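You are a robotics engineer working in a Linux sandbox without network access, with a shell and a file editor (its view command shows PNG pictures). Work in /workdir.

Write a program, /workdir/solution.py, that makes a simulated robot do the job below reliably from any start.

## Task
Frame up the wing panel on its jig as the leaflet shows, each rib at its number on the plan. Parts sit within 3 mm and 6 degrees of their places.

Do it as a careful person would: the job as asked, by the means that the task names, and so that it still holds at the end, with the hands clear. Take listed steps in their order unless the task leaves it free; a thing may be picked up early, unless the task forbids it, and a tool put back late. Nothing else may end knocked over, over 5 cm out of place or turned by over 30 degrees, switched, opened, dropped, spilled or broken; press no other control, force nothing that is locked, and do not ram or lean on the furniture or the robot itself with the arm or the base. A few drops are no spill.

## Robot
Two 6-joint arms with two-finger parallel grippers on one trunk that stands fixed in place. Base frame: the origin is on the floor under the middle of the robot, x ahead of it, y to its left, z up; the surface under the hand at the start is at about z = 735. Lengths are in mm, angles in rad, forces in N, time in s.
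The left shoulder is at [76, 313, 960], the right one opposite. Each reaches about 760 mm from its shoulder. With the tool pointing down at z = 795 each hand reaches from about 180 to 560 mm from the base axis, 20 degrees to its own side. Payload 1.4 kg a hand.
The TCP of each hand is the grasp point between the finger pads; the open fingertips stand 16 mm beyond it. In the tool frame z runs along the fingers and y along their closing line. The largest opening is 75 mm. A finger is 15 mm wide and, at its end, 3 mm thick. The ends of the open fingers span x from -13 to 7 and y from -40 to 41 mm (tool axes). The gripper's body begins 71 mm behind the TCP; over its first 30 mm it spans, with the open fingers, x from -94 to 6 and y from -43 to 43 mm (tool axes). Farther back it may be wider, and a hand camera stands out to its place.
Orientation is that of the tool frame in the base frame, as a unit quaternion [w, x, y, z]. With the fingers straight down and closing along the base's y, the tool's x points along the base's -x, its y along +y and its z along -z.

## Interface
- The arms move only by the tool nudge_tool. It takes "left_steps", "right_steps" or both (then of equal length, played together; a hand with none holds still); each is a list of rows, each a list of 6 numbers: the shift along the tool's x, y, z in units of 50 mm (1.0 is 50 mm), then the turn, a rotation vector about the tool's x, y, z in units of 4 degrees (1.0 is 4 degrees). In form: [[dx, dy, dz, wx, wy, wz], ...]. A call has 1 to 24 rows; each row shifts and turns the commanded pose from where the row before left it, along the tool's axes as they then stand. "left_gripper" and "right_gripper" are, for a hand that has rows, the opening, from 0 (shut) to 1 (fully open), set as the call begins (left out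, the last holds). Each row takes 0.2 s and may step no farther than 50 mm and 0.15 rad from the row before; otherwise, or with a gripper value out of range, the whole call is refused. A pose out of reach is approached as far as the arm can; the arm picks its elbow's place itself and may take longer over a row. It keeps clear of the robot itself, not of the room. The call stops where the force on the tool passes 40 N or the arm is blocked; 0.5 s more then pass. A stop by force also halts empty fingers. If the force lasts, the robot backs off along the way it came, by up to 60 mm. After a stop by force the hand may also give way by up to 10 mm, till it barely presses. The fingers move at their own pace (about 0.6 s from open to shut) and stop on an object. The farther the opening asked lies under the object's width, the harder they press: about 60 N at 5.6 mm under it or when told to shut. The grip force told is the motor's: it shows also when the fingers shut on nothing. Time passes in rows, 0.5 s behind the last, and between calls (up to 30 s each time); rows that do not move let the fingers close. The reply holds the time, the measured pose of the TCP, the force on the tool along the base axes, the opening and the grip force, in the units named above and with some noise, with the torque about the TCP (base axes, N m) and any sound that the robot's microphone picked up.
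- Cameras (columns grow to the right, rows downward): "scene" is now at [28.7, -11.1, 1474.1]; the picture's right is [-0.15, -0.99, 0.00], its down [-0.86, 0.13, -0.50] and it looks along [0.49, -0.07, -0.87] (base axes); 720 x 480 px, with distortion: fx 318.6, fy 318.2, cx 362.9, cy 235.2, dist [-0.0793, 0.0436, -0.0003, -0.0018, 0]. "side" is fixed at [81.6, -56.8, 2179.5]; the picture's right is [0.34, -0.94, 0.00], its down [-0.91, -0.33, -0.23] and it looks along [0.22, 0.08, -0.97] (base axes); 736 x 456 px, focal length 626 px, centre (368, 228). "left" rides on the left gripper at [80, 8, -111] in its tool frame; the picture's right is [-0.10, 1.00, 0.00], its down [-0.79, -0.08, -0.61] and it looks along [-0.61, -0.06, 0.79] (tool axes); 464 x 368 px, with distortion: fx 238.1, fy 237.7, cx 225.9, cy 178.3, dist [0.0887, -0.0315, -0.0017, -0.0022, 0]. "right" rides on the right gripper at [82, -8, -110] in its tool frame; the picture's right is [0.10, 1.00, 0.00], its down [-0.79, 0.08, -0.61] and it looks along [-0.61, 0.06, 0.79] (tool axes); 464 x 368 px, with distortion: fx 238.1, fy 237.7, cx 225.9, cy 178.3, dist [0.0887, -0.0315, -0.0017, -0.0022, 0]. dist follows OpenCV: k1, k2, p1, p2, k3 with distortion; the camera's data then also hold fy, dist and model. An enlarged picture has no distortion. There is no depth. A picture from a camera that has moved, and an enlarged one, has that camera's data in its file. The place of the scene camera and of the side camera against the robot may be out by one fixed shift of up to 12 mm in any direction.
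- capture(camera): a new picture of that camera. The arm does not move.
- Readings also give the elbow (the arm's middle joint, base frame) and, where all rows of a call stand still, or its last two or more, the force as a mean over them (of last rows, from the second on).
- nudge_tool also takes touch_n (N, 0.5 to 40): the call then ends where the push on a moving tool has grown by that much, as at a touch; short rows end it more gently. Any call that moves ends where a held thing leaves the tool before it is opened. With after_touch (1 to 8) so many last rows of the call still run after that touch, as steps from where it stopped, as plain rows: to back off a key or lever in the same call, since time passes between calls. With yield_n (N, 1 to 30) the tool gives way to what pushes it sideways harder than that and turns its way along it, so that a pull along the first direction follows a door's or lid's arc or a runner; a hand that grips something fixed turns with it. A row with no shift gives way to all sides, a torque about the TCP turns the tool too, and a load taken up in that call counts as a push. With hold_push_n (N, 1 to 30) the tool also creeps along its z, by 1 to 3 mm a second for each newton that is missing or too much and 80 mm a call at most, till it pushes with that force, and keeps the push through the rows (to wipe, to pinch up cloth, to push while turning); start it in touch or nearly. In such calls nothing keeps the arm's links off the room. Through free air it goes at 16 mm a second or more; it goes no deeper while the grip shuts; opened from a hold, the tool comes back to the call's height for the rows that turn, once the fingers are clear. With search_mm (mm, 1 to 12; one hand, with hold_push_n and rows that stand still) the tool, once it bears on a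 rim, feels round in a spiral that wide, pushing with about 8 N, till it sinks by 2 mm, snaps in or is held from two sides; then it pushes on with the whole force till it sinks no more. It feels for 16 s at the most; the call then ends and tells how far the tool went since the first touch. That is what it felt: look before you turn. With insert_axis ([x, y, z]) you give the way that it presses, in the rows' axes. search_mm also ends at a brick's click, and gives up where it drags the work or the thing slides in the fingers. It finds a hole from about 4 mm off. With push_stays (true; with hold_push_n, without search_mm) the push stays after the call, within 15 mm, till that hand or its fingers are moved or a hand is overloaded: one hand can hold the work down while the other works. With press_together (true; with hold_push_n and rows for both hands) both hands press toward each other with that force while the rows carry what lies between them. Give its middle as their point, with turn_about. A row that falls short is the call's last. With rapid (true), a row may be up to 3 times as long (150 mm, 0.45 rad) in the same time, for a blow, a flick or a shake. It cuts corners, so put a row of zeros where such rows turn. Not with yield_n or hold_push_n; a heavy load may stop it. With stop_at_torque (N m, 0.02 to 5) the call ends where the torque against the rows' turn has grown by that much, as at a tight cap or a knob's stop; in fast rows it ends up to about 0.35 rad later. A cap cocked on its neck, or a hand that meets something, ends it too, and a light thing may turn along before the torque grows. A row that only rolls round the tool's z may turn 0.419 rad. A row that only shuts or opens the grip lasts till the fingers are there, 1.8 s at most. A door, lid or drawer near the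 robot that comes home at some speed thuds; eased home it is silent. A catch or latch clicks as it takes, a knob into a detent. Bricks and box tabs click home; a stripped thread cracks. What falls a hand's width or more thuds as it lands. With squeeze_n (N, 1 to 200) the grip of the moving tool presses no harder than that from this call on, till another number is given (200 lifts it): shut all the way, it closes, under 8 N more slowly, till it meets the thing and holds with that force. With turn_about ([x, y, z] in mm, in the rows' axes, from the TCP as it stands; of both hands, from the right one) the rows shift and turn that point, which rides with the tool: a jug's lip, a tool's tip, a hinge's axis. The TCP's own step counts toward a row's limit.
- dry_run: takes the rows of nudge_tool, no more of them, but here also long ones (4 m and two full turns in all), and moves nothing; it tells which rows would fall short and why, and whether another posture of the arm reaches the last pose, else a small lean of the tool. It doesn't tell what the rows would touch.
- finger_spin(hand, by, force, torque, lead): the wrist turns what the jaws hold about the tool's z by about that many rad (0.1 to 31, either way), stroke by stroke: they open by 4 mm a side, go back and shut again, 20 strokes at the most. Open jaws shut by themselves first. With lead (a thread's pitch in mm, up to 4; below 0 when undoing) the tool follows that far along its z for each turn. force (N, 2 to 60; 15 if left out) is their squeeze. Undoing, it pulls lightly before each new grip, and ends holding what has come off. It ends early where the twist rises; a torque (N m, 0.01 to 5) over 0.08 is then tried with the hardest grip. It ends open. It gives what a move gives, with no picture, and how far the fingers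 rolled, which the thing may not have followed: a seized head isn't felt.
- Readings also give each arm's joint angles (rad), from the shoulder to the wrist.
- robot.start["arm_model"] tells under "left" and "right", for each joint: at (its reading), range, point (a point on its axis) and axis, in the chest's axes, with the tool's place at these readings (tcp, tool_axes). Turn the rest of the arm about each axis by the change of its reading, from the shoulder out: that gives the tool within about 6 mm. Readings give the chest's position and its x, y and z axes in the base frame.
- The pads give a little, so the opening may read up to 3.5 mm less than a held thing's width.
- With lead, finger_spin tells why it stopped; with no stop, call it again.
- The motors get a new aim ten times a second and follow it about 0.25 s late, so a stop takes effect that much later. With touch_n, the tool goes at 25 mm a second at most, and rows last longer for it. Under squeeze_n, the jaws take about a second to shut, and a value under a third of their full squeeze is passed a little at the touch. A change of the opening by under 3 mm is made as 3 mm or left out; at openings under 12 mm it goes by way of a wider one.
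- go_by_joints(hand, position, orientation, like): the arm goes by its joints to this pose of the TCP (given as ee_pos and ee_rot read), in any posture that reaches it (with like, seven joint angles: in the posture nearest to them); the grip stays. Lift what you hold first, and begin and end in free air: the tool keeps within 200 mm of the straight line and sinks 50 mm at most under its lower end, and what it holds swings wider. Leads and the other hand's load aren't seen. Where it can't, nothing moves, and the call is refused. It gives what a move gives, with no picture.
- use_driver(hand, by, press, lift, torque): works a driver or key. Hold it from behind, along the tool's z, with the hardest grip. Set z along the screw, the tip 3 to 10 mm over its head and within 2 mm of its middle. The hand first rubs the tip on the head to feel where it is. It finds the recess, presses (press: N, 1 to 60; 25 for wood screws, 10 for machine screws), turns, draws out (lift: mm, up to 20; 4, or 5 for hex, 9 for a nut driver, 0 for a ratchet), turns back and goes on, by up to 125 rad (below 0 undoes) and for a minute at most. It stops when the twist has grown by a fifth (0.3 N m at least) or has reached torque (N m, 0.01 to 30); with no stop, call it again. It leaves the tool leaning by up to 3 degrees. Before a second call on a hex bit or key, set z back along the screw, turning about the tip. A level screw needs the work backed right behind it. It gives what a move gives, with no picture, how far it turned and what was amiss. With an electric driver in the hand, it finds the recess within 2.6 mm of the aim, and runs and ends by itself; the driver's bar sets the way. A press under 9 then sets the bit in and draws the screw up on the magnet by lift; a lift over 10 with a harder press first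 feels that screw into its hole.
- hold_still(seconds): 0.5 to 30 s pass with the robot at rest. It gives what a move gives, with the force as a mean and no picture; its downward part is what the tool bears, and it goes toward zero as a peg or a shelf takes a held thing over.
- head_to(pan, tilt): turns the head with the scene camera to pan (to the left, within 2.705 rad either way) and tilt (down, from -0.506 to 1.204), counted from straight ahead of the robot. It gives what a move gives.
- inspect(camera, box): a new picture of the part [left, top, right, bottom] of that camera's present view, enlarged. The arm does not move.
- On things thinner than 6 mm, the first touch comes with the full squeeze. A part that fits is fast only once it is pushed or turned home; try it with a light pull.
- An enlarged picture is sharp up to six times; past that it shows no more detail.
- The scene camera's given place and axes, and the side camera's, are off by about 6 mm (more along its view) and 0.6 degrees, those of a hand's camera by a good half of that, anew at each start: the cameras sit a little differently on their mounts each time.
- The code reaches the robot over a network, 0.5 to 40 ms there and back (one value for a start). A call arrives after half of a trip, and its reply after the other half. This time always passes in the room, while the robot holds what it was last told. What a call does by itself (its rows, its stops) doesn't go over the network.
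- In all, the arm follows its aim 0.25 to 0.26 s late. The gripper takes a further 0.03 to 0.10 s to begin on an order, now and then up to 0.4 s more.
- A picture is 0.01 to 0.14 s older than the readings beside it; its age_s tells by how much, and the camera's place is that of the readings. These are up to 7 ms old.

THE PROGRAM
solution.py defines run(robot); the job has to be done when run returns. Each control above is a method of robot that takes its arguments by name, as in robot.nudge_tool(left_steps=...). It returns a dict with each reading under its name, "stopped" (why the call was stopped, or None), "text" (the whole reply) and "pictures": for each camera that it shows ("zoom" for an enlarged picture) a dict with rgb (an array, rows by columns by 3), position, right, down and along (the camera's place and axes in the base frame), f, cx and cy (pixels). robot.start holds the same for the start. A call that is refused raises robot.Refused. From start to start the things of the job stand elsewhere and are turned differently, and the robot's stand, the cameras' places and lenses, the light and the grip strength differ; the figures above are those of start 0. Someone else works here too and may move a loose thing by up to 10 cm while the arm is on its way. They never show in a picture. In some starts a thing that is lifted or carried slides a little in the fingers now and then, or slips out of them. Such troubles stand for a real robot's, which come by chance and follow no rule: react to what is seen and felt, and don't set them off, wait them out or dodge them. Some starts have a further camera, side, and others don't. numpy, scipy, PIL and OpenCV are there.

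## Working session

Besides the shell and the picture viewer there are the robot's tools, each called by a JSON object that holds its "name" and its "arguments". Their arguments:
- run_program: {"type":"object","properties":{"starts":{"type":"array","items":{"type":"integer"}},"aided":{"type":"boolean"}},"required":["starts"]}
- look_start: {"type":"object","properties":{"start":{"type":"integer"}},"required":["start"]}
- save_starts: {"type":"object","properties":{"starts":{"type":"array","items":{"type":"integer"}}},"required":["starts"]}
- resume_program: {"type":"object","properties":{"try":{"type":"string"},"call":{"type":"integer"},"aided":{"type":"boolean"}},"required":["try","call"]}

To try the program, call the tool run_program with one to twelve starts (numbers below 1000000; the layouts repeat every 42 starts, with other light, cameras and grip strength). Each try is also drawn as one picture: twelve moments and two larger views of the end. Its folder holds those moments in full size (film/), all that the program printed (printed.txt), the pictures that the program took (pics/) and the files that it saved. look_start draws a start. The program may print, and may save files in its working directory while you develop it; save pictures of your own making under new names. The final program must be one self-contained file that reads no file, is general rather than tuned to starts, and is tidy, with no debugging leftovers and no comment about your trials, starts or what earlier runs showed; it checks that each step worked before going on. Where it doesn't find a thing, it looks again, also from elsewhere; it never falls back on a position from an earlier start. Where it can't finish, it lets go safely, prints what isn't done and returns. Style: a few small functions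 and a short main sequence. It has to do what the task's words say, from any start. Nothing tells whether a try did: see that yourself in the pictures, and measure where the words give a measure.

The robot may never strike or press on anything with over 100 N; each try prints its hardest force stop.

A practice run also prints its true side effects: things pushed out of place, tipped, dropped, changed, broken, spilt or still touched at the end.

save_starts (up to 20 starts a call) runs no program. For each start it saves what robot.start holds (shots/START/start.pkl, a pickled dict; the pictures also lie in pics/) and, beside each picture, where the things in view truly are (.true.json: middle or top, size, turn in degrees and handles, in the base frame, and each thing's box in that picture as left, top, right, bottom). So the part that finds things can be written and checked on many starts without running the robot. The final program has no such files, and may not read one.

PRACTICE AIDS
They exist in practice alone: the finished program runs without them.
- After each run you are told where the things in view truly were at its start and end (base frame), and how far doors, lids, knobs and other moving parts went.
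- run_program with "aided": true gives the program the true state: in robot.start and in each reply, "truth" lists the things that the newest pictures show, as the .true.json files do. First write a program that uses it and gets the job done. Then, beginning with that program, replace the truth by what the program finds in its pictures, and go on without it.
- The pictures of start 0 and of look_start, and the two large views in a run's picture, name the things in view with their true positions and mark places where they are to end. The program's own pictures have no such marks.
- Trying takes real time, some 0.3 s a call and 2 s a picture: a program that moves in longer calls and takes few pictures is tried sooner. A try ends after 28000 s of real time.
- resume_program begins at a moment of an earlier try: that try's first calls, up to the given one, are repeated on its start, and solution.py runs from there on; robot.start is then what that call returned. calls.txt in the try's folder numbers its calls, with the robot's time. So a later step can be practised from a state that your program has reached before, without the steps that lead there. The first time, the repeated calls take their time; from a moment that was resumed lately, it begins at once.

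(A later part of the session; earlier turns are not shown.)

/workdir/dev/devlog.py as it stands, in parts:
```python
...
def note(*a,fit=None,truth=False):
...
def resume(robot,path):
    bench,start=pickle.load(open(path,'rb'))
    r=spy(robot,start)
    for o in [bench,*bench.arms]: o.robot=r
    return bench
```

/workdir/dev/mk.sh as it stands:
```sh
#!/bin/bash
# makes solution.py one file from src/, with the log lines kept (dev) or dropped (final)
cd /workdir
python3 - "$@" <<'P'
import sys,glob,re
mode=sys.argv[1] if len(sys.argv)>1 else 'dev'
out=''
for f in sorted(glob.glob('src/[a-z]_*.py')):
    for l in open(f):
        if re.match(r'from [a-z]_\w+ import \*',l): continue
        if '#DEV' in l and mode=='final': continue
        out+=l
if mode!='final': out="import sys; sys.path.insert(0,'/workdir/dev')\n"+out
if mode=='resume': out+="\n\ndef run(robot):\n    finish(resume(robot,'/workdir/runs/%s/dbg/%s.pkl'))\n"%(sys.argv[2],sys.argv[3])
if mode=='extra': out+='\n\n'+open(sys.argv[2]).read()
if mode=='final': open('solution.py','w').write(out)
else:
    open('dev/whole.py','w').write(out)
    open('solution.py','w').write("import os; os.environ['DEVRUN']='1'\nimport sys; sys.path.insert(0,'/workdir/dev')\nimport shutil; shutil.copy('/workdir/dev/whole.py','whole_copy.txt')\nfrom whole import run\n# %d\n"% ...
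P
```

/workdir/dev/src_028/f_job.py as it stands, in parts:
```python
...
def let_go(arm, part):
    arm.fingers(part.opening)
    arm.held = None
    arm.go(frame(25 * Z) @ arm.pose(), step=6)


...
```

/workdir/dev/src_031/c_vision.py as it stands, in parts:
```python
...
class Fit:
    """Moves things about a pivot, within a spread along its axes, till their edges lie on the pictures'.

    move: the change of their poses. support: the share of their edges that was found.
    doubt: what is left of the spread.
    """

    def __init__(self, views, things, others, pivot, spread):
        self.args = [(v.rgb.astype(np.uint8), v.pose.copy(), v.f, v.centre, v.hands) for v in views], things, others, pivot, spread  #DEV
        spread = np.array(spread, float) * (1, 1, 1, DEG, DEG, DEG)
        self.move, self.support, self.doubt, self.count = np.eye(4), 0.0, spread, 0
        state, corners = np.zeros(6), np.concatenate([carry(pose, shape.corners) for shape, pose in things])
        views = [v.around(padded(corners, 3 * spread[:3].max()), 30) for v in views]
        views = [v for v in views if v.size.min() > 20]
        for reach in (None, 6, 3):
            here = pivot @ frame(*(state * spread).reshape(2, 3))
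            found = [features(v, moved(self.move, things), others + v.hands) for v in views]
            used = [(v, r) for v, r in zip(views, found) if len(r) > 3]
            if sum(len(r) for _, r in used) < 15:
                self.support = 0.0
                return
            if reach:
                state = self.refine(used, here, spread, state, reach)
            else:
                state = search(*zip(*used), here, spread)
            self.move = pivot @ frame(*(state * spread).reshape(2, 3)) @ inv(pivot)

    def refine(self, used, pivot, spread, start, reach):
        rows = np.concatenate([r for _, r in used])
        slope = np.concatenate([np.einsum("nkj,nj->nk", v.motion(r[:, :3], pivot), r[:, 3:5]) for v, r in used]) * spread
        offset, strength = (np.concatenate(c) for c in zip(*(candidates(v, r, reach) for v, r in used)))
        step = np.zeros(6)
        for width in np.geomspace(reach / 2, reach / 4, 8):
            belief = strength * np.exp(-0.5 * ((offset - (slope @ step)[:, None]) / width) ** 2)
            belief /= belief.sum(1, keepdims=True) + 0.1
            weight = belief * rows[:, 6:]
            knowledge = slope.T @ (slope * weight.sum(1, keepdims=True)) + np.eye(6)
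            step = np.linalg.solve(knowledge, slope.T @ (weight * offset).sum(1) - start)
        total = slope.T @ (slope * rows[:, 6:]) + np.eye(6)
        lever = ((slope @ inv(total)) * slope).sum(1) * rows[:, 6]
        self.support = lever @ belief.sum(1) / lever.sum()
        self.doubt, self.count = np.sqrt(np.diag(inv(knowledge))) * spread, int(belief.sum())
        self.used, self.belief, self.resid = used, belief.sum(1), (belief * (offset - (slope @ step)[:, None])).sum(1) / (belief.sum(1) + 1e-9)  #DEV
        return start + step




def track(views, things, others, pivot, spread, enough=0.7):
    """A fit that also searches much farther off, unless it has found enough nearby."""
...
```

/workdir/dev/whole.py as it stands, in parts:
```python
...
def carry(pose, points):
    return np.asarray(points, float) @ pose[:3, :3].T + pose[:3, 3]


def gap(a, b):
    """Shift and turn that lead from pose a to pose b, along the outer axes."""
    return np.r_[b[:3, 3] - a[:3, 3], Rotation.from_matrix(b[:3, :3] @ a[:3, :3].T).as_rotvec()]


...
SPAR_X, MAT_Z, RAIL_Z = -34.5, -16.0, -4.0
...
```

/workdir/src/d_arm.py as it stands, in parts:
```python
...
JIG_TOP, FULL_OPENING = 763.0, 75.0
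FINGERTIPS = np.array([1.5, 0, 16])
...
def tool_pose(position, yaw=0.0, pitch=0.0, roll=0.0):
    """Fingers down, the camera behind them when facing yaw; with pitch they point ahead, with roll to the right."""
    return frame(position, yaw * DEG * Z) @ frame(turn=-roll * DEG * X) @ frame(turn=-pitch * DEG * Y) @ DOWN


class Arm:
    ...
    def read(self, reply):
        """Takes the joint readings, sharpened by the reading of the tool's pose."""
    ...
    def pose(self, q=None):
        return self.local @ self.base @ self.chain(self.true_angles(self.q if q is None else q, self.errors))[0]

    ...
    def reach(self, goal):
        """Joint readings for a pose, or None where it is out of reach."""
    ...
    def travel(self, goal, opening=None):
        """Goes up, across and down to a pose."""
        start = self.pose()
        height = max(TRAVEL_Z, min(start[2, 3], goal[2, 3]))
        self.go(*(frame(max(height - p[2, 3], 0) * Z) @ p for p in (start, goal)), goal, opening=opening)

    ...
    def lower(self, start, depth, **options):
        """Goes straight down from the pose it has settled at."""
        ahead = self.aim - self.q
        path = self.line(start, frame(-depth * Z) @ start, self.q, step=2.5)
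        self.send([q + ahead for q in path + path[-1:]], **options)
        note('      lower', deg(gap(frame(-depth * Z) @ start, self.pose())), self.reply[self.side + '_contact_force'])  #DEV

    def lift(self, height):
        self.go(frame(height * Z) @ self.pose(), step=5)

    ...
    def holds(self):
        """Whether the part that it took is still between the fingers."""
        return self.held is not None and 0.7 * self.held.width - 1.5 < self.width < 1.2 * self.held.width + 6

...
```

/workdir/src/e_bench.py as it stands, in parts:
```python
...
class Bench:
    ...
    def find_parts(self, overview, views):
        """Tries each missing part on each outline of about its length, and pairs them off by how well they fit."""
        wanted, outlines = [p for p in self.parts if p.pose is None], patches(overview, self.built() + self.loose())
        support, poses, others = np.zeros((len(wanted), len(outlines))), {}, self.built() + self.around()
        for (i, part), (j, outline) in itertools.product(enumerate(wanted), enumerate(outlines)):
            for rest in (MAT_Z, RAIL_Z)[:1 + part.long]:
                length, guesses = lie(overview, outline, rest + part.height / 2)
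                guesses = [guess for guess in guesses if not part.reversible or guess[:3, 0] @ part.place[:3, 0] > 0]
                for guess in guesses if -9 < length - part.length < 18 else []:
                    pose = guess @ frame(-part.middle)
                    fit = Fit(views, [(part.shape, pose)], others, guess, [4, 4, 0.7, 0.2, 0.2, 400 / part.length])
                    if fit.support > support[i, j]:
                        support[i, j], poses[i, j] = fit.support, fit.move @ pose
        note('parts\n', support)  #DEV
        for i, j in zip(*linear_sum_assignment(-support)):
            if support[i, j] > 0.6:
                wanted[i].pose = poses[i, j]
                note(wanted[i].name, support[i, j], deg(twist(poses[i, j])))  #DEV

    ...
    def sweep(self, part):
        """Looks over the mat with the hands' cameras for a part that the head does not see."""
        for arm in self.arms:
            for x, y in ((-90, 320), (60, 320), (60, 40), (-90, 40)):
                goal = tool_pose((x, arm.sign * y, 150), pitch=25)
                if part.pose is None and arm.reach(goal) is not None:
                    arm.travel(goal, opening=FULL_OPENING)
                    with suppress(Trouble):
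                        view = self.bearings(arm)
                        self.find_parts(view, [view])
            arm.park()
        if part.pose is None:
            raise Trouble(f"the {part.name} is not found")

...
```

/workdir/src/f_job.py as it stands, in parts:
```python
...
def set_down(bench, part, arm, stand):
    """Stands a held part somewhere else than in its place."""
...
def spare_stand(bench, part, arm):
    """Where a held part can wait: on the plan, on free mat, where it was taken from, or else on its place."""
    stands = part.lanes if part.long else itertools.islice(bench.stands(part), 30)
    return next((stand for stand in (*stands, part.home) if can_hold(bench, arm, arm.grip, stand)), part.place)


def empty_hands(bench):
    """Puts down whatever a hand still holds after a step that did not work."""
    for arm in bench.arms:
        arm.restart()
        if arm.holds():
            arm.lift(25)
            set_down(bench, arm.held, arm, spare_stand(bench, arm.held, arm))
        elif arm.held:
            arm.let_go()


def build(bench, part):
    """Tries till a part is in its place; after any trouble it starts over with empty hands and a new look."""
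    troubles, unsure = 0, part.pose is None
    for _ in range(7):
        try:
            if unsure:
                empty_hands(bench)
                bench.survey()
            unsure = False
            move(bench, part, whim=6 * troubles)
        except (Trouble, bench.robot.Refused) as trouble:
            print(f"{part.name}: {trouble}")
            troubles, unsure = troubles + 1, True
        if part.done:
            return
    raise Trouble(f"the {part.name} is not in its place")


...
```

{"name": "resume_program", "arguments": {"try": "038_start29", "call": 58, "aided": true}}

```text
start 29: the program ran to its end; ended at 410 s after 128 calls; force stops 0; side effects: none; picture: runs/043_start29/film.png
truly, at the start (base frame, mm): wing jig middle [493.0, 30.0, 761.0], turned -90.0 degrees; leading edge strip middle [680.0, 36.0, 767.0], turned -93.0 degrees; trailing edge strip middle [634.0, 36.0, 762.0], turned -84.0 degrees; slotted spar web middle [359.0, 40.0, 756.0], turned -90.0 degrees; numbered rib middle [461.0, -315.0, 759.0], turned -180.0 degrees; numbered rib middle [461.0, 382.0, 759.0], turned 180.0 degrees; numbered rib middle [573.0, -312.0, 758.0], turned 180.0 degrees; numbered rib middle [573.0, 384.0, 758.0], turned 180.0 degrees; numbered rib middle [405.0, -310.0, 758.0], turned -180.0 degrees; numbered rib middle [405.0, 387.0, 757.0], turned -180.0 degrees; numbered rib middle [517.0, -307.0, 757.0], turned 180.0 degrees; numbered rib middle [517.0, 389.0, 756.0], turned 180.0 degrees; numbered rib middle [629.0, 390.0, 756.0], turned 180.0 degrees; top spar middle [327.0, 30.0, 762.0], turned -90.0 degrees; wing tip block middle [636.0, -284.0, 753.0], turned -4.0 degrees; racing drone middle [458.0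, 831.0, 963.0], turned -2.0 degrees
truly, at the end (base frame, mm): wing jig middle [493.0, 30.0, 761.0], turned -90.0 degrees; leading edge strip middle [413.0, 36.0, 771.0], turned -90.0 degrees; trailing edge strip middle [634.0, 36.0, 762.0], turned -84.0 degrees; slotted spar web middle [359.0, 40.0, 756.0], turned -90.0 degrees; numbered rib middle [461.0, -315.0, 759.0], turned 180.0 degrees; numbered rib middle [461.0, 382.0, 759.0], turned 180.0 degrees; numbered rib middle [573.0, -312.0, 758.0], turned -180.0 degrees; numbered rib middle [573.0, 384.0, 758.0], turned -180.0 degrees; numbered rib middle [405.0, -310.0, 758.0], turned 180.0 degrees; numbered rib middle [405.0, 387.0, 757.0], turned -180.0 degrees; numbered rib middle [517.0, -307.0, 757.0], turned -180.0 degrees; numbered rib middle [517.0, 389.0, 756.0], turned -180.0 degrees; numbered rib middle [629.0, 390.0, 756.0], turned 180.0 degrees; top spar middle [327.0, 30.0, 762.0], turned -90.0 degrees; wing tip block middle [636.0, -284.0, 753.0], turned -4.0 degrees; green project board middle [505.0, 30.0, 747.0], turned -90.0 degrees
```

```bash
cd /workdir; grep -v -E "settle 1 |^confirm (rib|top|tip|spar)|^ *\[" runs/043_start29/log.txt | cut -c1-170 | head -90
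```

```text
   register 0.75 1074 [ 0.47  0.79 -0.18 -0.01 -0.39 -0.56] [f1]
parts
rib W2 0.82 [-31.99 377.39 -15.9    0.04  -0.02 -89.96] 
rib W4 0.86 [ 79.81 377.32 -15.77   0.     0.   -89.84] 
rib W6 0.86 [-87.87 377.13 -15.72   0.05  -0.05 -89.96] 
rib W8 0.85 [ 23.87 377.25 -15.82   0.01   0.02 -89.75] 
   register 0.84 693 [-0.2  -0.93 -0.84 -0.22  0.1   0.06] [f2]
parts
   register 0.82 2597 [-1.93 -2.97  1.6   0.37  0.23  1.03] [f3]
parts
   register 0.83 1903 [ 0.52  0.2  -0.7  -0.04  0.13  0.05] [f4]
parts
tip block 0.86 [ 119.07 -312.17  -15.84   -0.07   -0.07   86.21] 
   register 0.87 688 [0.93 0.7  1.09 0.3  0.18 0.  ] [f5]
parts
   register 0.84 2818 [-0.55 -2.03  1.45 -0.14 -0.3  -0.28] [f6]
parts
   register 0.79 1813 [ 0.2   1.07 -0.18  0.   -0.39 -0.54] [f7]
parts
   register 0.84 686 [ 0.13 -1.68 -0.77 -0.3   0.09  0.1 ] [f8]
parts
   register 0.83 2802 [-1.71 -2.06  1.49  0.37  0.23  0.95] [f9]
parts
   register 0.83 2179 [ 0.72  0.32 -0.76  0.02  0.09  0.13] [f10]
parts
   register 0.86 692 [ 1.23  0.48  0.93  0.22  0.24 -0.11] [f11]
parts
   register 0.84 2836 [-0.41 -2.02  1.13 -0.13 -0.23 -0.32] [f12]
parts
   register 0.78 1804 [ 0.52  1.23 -0.07 -0.   -0.44 -0.56] [f13]
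parts
   register 0.83 666 [-0.56 -1.39 -0.99 -0.21  0.24  0.1 ] [f14]
parts
   register 0.82 2787 [-1.15 -2.82  1.34  0.36  0.18  0.91] [f15]
parts
   register 0.83 2152 [ 0.55  0.29 -0.86 -0.02  0.12  0.1 ] [f16]
parts
   register 0.86 695 [ 1.03  0.43  1.27  0.3   0.23 -0.11] [f17]
parts
   register 0.84 2812 [ 0.11 -2.02  1.   -0.16 -0.29 -0.3 ] [f18]
parts
leading edge None 
trailing edge [0. 0. 0. 0. 0. 0.] 
spar web None 
rib W1 [0. 0. 0. 0. 0. 0.] 
rib W2 [-0.57  0.17  0.19 -0.09  0.07  0.01] 
rib W3 [0. 0. 0. 0. 0. 0.] 
rib W4 [-0.63  0.2   0.14 -0.1   0.06  0.08] 
rib W5 [0. 0. 0. 0. 0. 0.] 
rib W6 [-0.32  0.06  0.13 -0.12 -0.01 -0.02] 
rib W7 [0. 0. 0. 0. 0. 0.] 
rib W8 [-0.64  0.11  0.08 -0.13  0.13  0.1 ] 
rib W9 [0. 0. 0. 0. 0. 0.] 
top spar None 
tip block [-0.65  0.17  0.42 -0.03  0.05  0.2 ] 
plan leading edge 145.94 left [-95.4   -6.87  13.63  26.57 -24.53  -5.89] [-80.     5.8    0.     0.     0.   -87.19] 
   register 0.78 604 [-1.68  0.52  0.24 -0.24 -0.19  0.01] [f19]
  locate 0.85 124 [ 1.16  0.52  0.09  0.09 -0.05  0.32] doubt [1.72 0.14 0.28 0.2  0.09 0.06] [f20]
      settle 2 0.82 [ 0.63 -0.12 -0.71 -0.21  0.14 -0.33] 
  closed 8.10 50.80 [-0.06 -1.64  0.07 -0.21  0.02  0.08] 
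    0 aim-q [ 8. 18.  5. -6. 14.  9.] ahead [ 8. 18.  8. -8. 13.  9.] 
    4 aim-q [  8.  20.  10. -11.  16.   8.] ahead [  8.  18.  11. -11.  14.   9.] 
    8 aim-q [  6.  20.  10. -11.  11.   9.] ahead [  7.  18.  11. -11.  14.  10.] 
    12 aim-q [  9.  16.  15. -16.  18.  11.] ahead [  8.  17.  13. -14.  15.  10.] 
    16 aim-q [  8.  16.  19. -20.  19.  10.] ahead [  8.  16.  14. -15.  15.  10.] 
    20 aim-q [ 4. 23.  7. -8. 12.  7.] ahead [  7.  18.  12. -13.  14.   9.] 
   register 0.85 1348 [-0.87  1.5   1.5   0.14 -0.1   0.1 ] [f21]
      lower [ 0.98 -1.    1.96  0.04 -0.33  0.03] [0.8 1.  5.4] 
jig [0.25 0.87 0.87] [ 0.35 -0.02 -0.   -0.   -0.   -0.  ] [f22]
confirm leading edge [0.88 0.27] [-13.11   1.46   0.86   2.04  -3.01 -90.49] [f23]
confirm trailing edge [0.91 0.41] [141.4    6.05  -3.97   0.62  -0.59 -89.97] [f24]
parts
plan leading edge 3.41 left [ 0.1   0.   19.07  0.   -5.    0.  ] [-80.     5.8    0.     0.     0.   -87.19] 
   register 0.83 1061 [-0.8  -0.53  0.92  0.09 -0.02  0.04] [f37]
  locate 0.91 91 [ 0.01  0.56  0.02  0.02 -0.    0.22] doubt [2.   0.09 0.3  0.2  0.1  0.07] [f38]
  closed 7.80 51.20 [ 0.93 -0.23 -0.41  0.21 -0.32 -0.04] 
   register 0.88 194 [-0.52  0.05  0.62  0.26  0.06 -0.05] [f39]
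   register 0.81 761 [ 1.35  0.82 -1.1  -0.06 -0.12 -0.03] [f40]
   register 0.77 855 [-0.09  0.59  1.54 -0.08  0.17 -0.14] [f41]
  sight leading edge 0.82 181 moved [ 0.75 -0.03 -1.07 -0.2   0.6  -0.62] doubt [0.09 0.04 0.15 0.47 0.06 0.02] [f42]
  at [ 0.17 -1.87 27.45  0.28 -0.   -0.53] true [-81.   4.  34. -91.   2.]
      settle 2 0.54 [-0.23 -0.16 -0.19 -0.01  0.19  0.06] 
      lower [-0.16 -0.31  3.95  0.06 -0.02  0.02] [ 1.7 -0.9  5.9] 
   register 0.81 131 [ 0.39  0.04 -0.56  0.05 -0.1  -0.05] [f43]
   register 0.80 546 [-0.06  0.2  -0.32  0.    0.   -0.06] [f44]
   register 0.86 929 [-0.59 -0.14 -0.82  0.08 -0.18  0.06] [f45]
  sight leading edge 0.83 181 moved [ 0.2  -0.06 -0.43  1.24 -0.27  0.02] doubt [0.1  0.04 0.17 0.41 0.07 0.02] [f46]
  at [ 0.1  -0.06 -0.12 -0.1  -1.17  0.  ] true [-80.   6.   8. -90.   2.]
  down off 0.11 0.73 rest 0 
   register 0.77 126 [-0.86 -0.06  1.8   0.21  0.05 -0.05] [f47]
```

```bash
cd /workdir; python3 - <<'E'
p='src/e_bench.py'; s=open(p).read()
s=s.replace('''            for x, y in ((-90, 320), (60, 320), (60, 40), (-90, 40)):
                goal = tool_pose((x, arm.sign * y, 150), pitch=25)
                if part.pose is None and arm.reach(goal) is not None:
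                    arm.travel(goal, opening=FULL_OPENING)
                    with suppress(Trouble):
''','''            for x, y, pitch in ((-120, 320, 5), (0, 320, 25), (0, 30, 25), (-120, 30, 5)):
                goal = tool_pose((x, arm.sign * y, 150), pitch=pitch)
                if part.pose is None and arm.reach(goal) is not None:
                    with suppress(Trouble):
                        arm.travel(goal, opening=FULL_OPENING)
''')
open(p,'w').write(s)
E
cat > dev/x3.py <<'E'
def run(robot):
    import devlog
    bench=resume(robot,'/workdir/runs/038_start29/dbg/leading_edge.pkl')
    old=[p.pose for p in bench.parts]
    for p in bench.parts: p.pose=None
    for k in (0,2,12,13):
        with suppress(Trouble): 
            if bench.parts[k].pose is None: bench.sweep(bench.parts[k])
    for p,o in zip(bench.parts,old):
        note(p.name,None if p.pose is None else deg(gap(o,p.pose)))
E
dev/mk.sh extra dev/x3.py
```

```text
(no output)
```

{"name": "resume_program", "arguments": {"try": "038_start29", "call": 58, "aided": true}}

```text
start 29: the program ran to its end; ended at 201 s after 36 calls; force stops 0; side effects: none; picture: runs/044_start29/film.png
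truly, at the start (base frame, mm): wing jig middle [493.0, 30.0, 761.0], turned -90.0 degrees; leading edge strip middle [680.0, 36.0, 767.0], turned -93.0 degrees; trailing edge strip middle [634.0, 36.0, 762.0], turned -84.0 degrees; slotted spar web middle [359.0, 40.0, 756.0], turned -90.0 degrees; numbered rib middle [461.0, -315.0, 759.0], turned -180.0 degrees; numbered rib middle [461.0, 382.0, 759.0], turned 180.0 degrees; numbered rib middle [573.0, -312.0, 758.0], turned 180.0 degrees; numbered rib middle [573.0, 384.0, 758.0], turned 180.0 degrees; numbered rib middle [405.0, -310.0, 758.0], turned -180.0 degrees; numbered rib middle [405.0, 387.0, 757.0], turned -180.0 degrees; numbered rib middle [517.0, -307.0, 757.0], turned 180.0 degrees; numbered rib middle [517.0, 389.0, 756.0], turned 180.0 degrees; numbered rib middle [629.0, 390.0, 756.0], turned 180.0 degrees; top spar middle [327.0, 30.0, 762.0], turned -90.0 degrees; wing tip block middle [636.0, -284.0, 753.0], turned -4.0 degrees; racing drone middle [458.0, 831.0, 963.0], turned -2.0 degrees
truly, at the end (base frame, mm): wing jig middle [493.0, 30.0, 761.0], turned -90.0 degrees; leading edge strip middle [680.0, 36.0, 767.0], turned -93.0 degrees; trailing edge strip middle [634.0, 36.0, 762.0], turned -84.0 degrees; slotted spar web middle [359.0, 40.0, 756.0], turned -90.0 degrees; numbered rib middle [461.0, -315.0, 759.0], turned -180.0 degrees; numbered rib middle [461.0, 382.0, 759.0], turned 180.0 degrees; numbered rib middle [573.0, -312.0, 758.0], turned 180.0 degrees; numbered rib middle [573.0, 384.0, 758.0], turned 180.0 degrees; numbered rib middle [405.0, -310.0, 758.0], turned -180.0 degrees; numbered rib middle [405.0, 387.0, 757.0], turned -180.0 degrees; numbered rib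 middle [517.0, -307.0, 757.0], turned 180.0 degrees; numbered rib middle [517.0, 389.0, 756.0], turned 180.0 degrees; numbered rib middle [629.0, 390.0, 756.0], turned 180.0 degrees; top spar middle [327.0, 30.0, 762.0], turned -90.0 degrees; wing tip block middle [636.0, -284.0, 753.0], turned -4.0 degrees; racing drone middle [458.0, 831.0, 963.0], turned -2.0 degrees
```

```bash
cd /workdir; grep -v -E "^parts|^ *\[" runs/044_start29/log.txt | cut -c1-120 | head -60
```

```text
   register 0.60 698 [-0.38  1.11 -0.41 -0.12 -0.34 -0.36] [f1]
rib W2 0.86 [-31.52 377.31 -15.68   0.05   0.02 -90.06] 
rib W4 0.80 [ 80.72 376.97 -15.89  -0.02  -0.02 -90.32] 
rib W6 0.83 [-87.6  377.22 -15.84   0.06  -0.02 -90.04] 
rib W8 0.78 [136.83 381.36 -16.19   0.01  -0.03 -89.1 ] 
rib W9 0.78 [ 25.31 376.93 -15.74  -0.01  -0.01 -89.6 ] 
   register 0.76 988 [ 1.27 -0.26  0.19  0.16 -0.15  0.25] [f2]
   register 0.86 1369 [-2.49 -2.44  1.37  0.27  0.19  0.57] [f3]
   register 0.79 2109 [-0.25 -0.66  1.81 -0.33  0.56 -0.01] [f4]
rib W7 0.67 [-164.57  151.12  -15.95    0.03   -0.03  -88.96] 
   register 0.75 869 [ 0.57 -0.41 -0.45 -0.19  0.13  0.23] [f5]
rib W1 0.81 [ -31.75 -318.03  -15.99    0.05    0.    -90.04] 
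rib W3 0.85 [  80.32 -318.12  -16.01    0.01   -0.    -90.2 ] 
rib W5 0.85 [ -87.63 -317.74  -16.2     0.06   -0.08  -90.01] 
tip block 0.88 [ 119.12 -312.44  -15.97   -0.07   -0.07   86.24] 
   register 0.88 954 [ 2.03  1.15  0.19  0.41  0.22 -0.16] [f6]
   register 0.87 1357 [-0.89 -1.61  1.19  0.05 -0.12 -0.34] [f7]
trailing edge 0.88 [142.13   5.95  -4.74   0.11  -0.16 -90.03] 
   register 0.82 2502 [-0.69 -0.83  2.44 -0.36 -0.34  0.  ] [f8]
top spar 0.86 [-135.25   16.92   -3.93    0.02    0.05  -90.32] 
   register 0.71 1752 [-0.5   1.38 -0.51 -0.15 -0.4  -0.35] [f9]
   register 0.77 1092 [ 1.49 -0.91  0.11  0.23 -0.07  0.19] [f10]
   register 0.86 1701 [-1.92 -2.6   1.23  0.18  0.14  0.59] [f11]
   register 0.79 2611 [-0.53 -0.79  2.01 -0.36  0.55  0.05] [f12]
   register 0.78 1839 [ 0.63  0.07 -0.62 -0.07  0.09  0.22] [f13]
   register 0.88 1078 [ 1.99  0.37 -0.04  0.26  0.3  -0.19] [f14]
   register 0.87 1620 [-1.2  -0.94  1.78  0.09 -0.18 -0.32] [f15]
   register 0.82 2681 [-0.36 -0.96  2.08 -0.37 -0.31  0.08] [f16]
leading edge None 
trailing edge [ 0.51  0.01 -0.84 -0.04  0.24 -0.01] 
spar web None 
rib W1 [-0.05 -0.34 -0.34  0.03  0.2   0.01] 
rib W2 [-0.11  0.09  0.41 -0.06  0.1  -0.1 ] 
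rib W3 [-0.06 -0.3  -0.07 -0.03  0.16 -0.19] 
rib W4 [ 0.28 -0.16  0.01 -0.12  0.06 -0.41] 
rib W5 [-0.16  0.11 -0.33  0.01  0.03  0.02] 
rib W6 [-0.05  0.15  0.01 -0.09 -0.01 -0.11] 
rib W7 [-188.98  468.96   -0.13   -0.01    0.14    1.03] 
rib W8 [112.33   4.22  -0.29  -0.16   0.1    0.74] 
rib W9 [-111.2    -0.24    0.21   -0.11    0.08    0.22] 
top spar [29.69 17.09  1.22  0.09 -0.03 -0.31] 
tip block [-0.59 -0.1   0.29 -0.03  0.06  0.23] 
```

```bash
cd /workdir; python3 - <<'E'
p='src/e_bench.py'; s=open(p).read()
s=s.replace("if support[i, j] > 0.6:","if support[i, j] > 0.7:")
open(p,'w').write(s)
p='src/f_job.py'; s=open(p).read()
old=s[s.index("        if arm.holds():\n            arm.lift(25)"):s.index("def build(")]
s=s.replace(old,'''        if arm.holds():
            with suppress(Trouble):
                arm.lift(25)
                set_down(bench, arm.held, arm, spare_stand(bench, arm.held, arm))
        if arm.holds():
            with suppress(Trouble):
                arm.lower(arm.pose(), carry(arm.pose(), FINGERTIPS)[2] - MAT_Z, touch_n=8)
            arm.held.pose = arm.pose() @ arm.grip
        if arm.held:
            arm.let_go()


''')
open(p,'w').write(s)
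p='src/c_vision.py'; s=open(p).read()
s=s.replace("        return start + step\n\n\n\n\n","        return start + step\n\n\n")
s=s.replace('''    move: the change of their poses. support: the share of their edges that was found.
    doubt: what is left of the spread.
''','''    move: the change of their poses. support: the share of their edges that was found.
''')
s=s.replace("        self.move, self.support, self.doubt, self.count = np.eye(4), 0.0, spread, 0\n","        self.move, self.support = np.eye(4), 0.0\n        self.doubt, self.count = spread, 0  #DEV\n")
s=s.replace("* spread, int(belief.sum())\n","* spread, int(belief.sum())  #DEV\n")
open(p,'w').write(s)
E
cp -r src dev/src_045; dev/mk.sh final; python3 dev/lint.py solution.py; wc solution.py; tail -30 solution.py; dev/mk.sh
```

```text
undefined set()
unused {'__init__', 'run', '_'}
unknown attrs set()
unread attrs {'__init__', 'run'}
 1338  8510 66203 solution.py
        try:
            bench.robot.head_to(pan=pan, tilt=1.05)
            bench.survey()
            for arm in bench.arms:
                bench.calibrate(arm)
            return
        except Trouble as trouble:
            print(trouble)
    raise Trouble("the bench is not as the leaflet shows")


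def withdraw(bench):
    """Leaves both hands empty and clear of the work."""
    with suppress(Trouble, bench.robot.Refused):
        empty_hands(bench)
    for arm in bench.arms:
        with suppress(Trouble, bench.robot.Refused):
            arm.park()


def run(robot):
    bench = Bench(robot)
    try:
        prepare(bench)
        for part in bench.parts:
            build(bench, part)
    except (Trouble, robot.Refused) as trouble:
        print(trouble)
    withdraw(bench)
    print("Not done:", ", ".join(part.name for part in bench.parts if not part.done) or "nothing")
```

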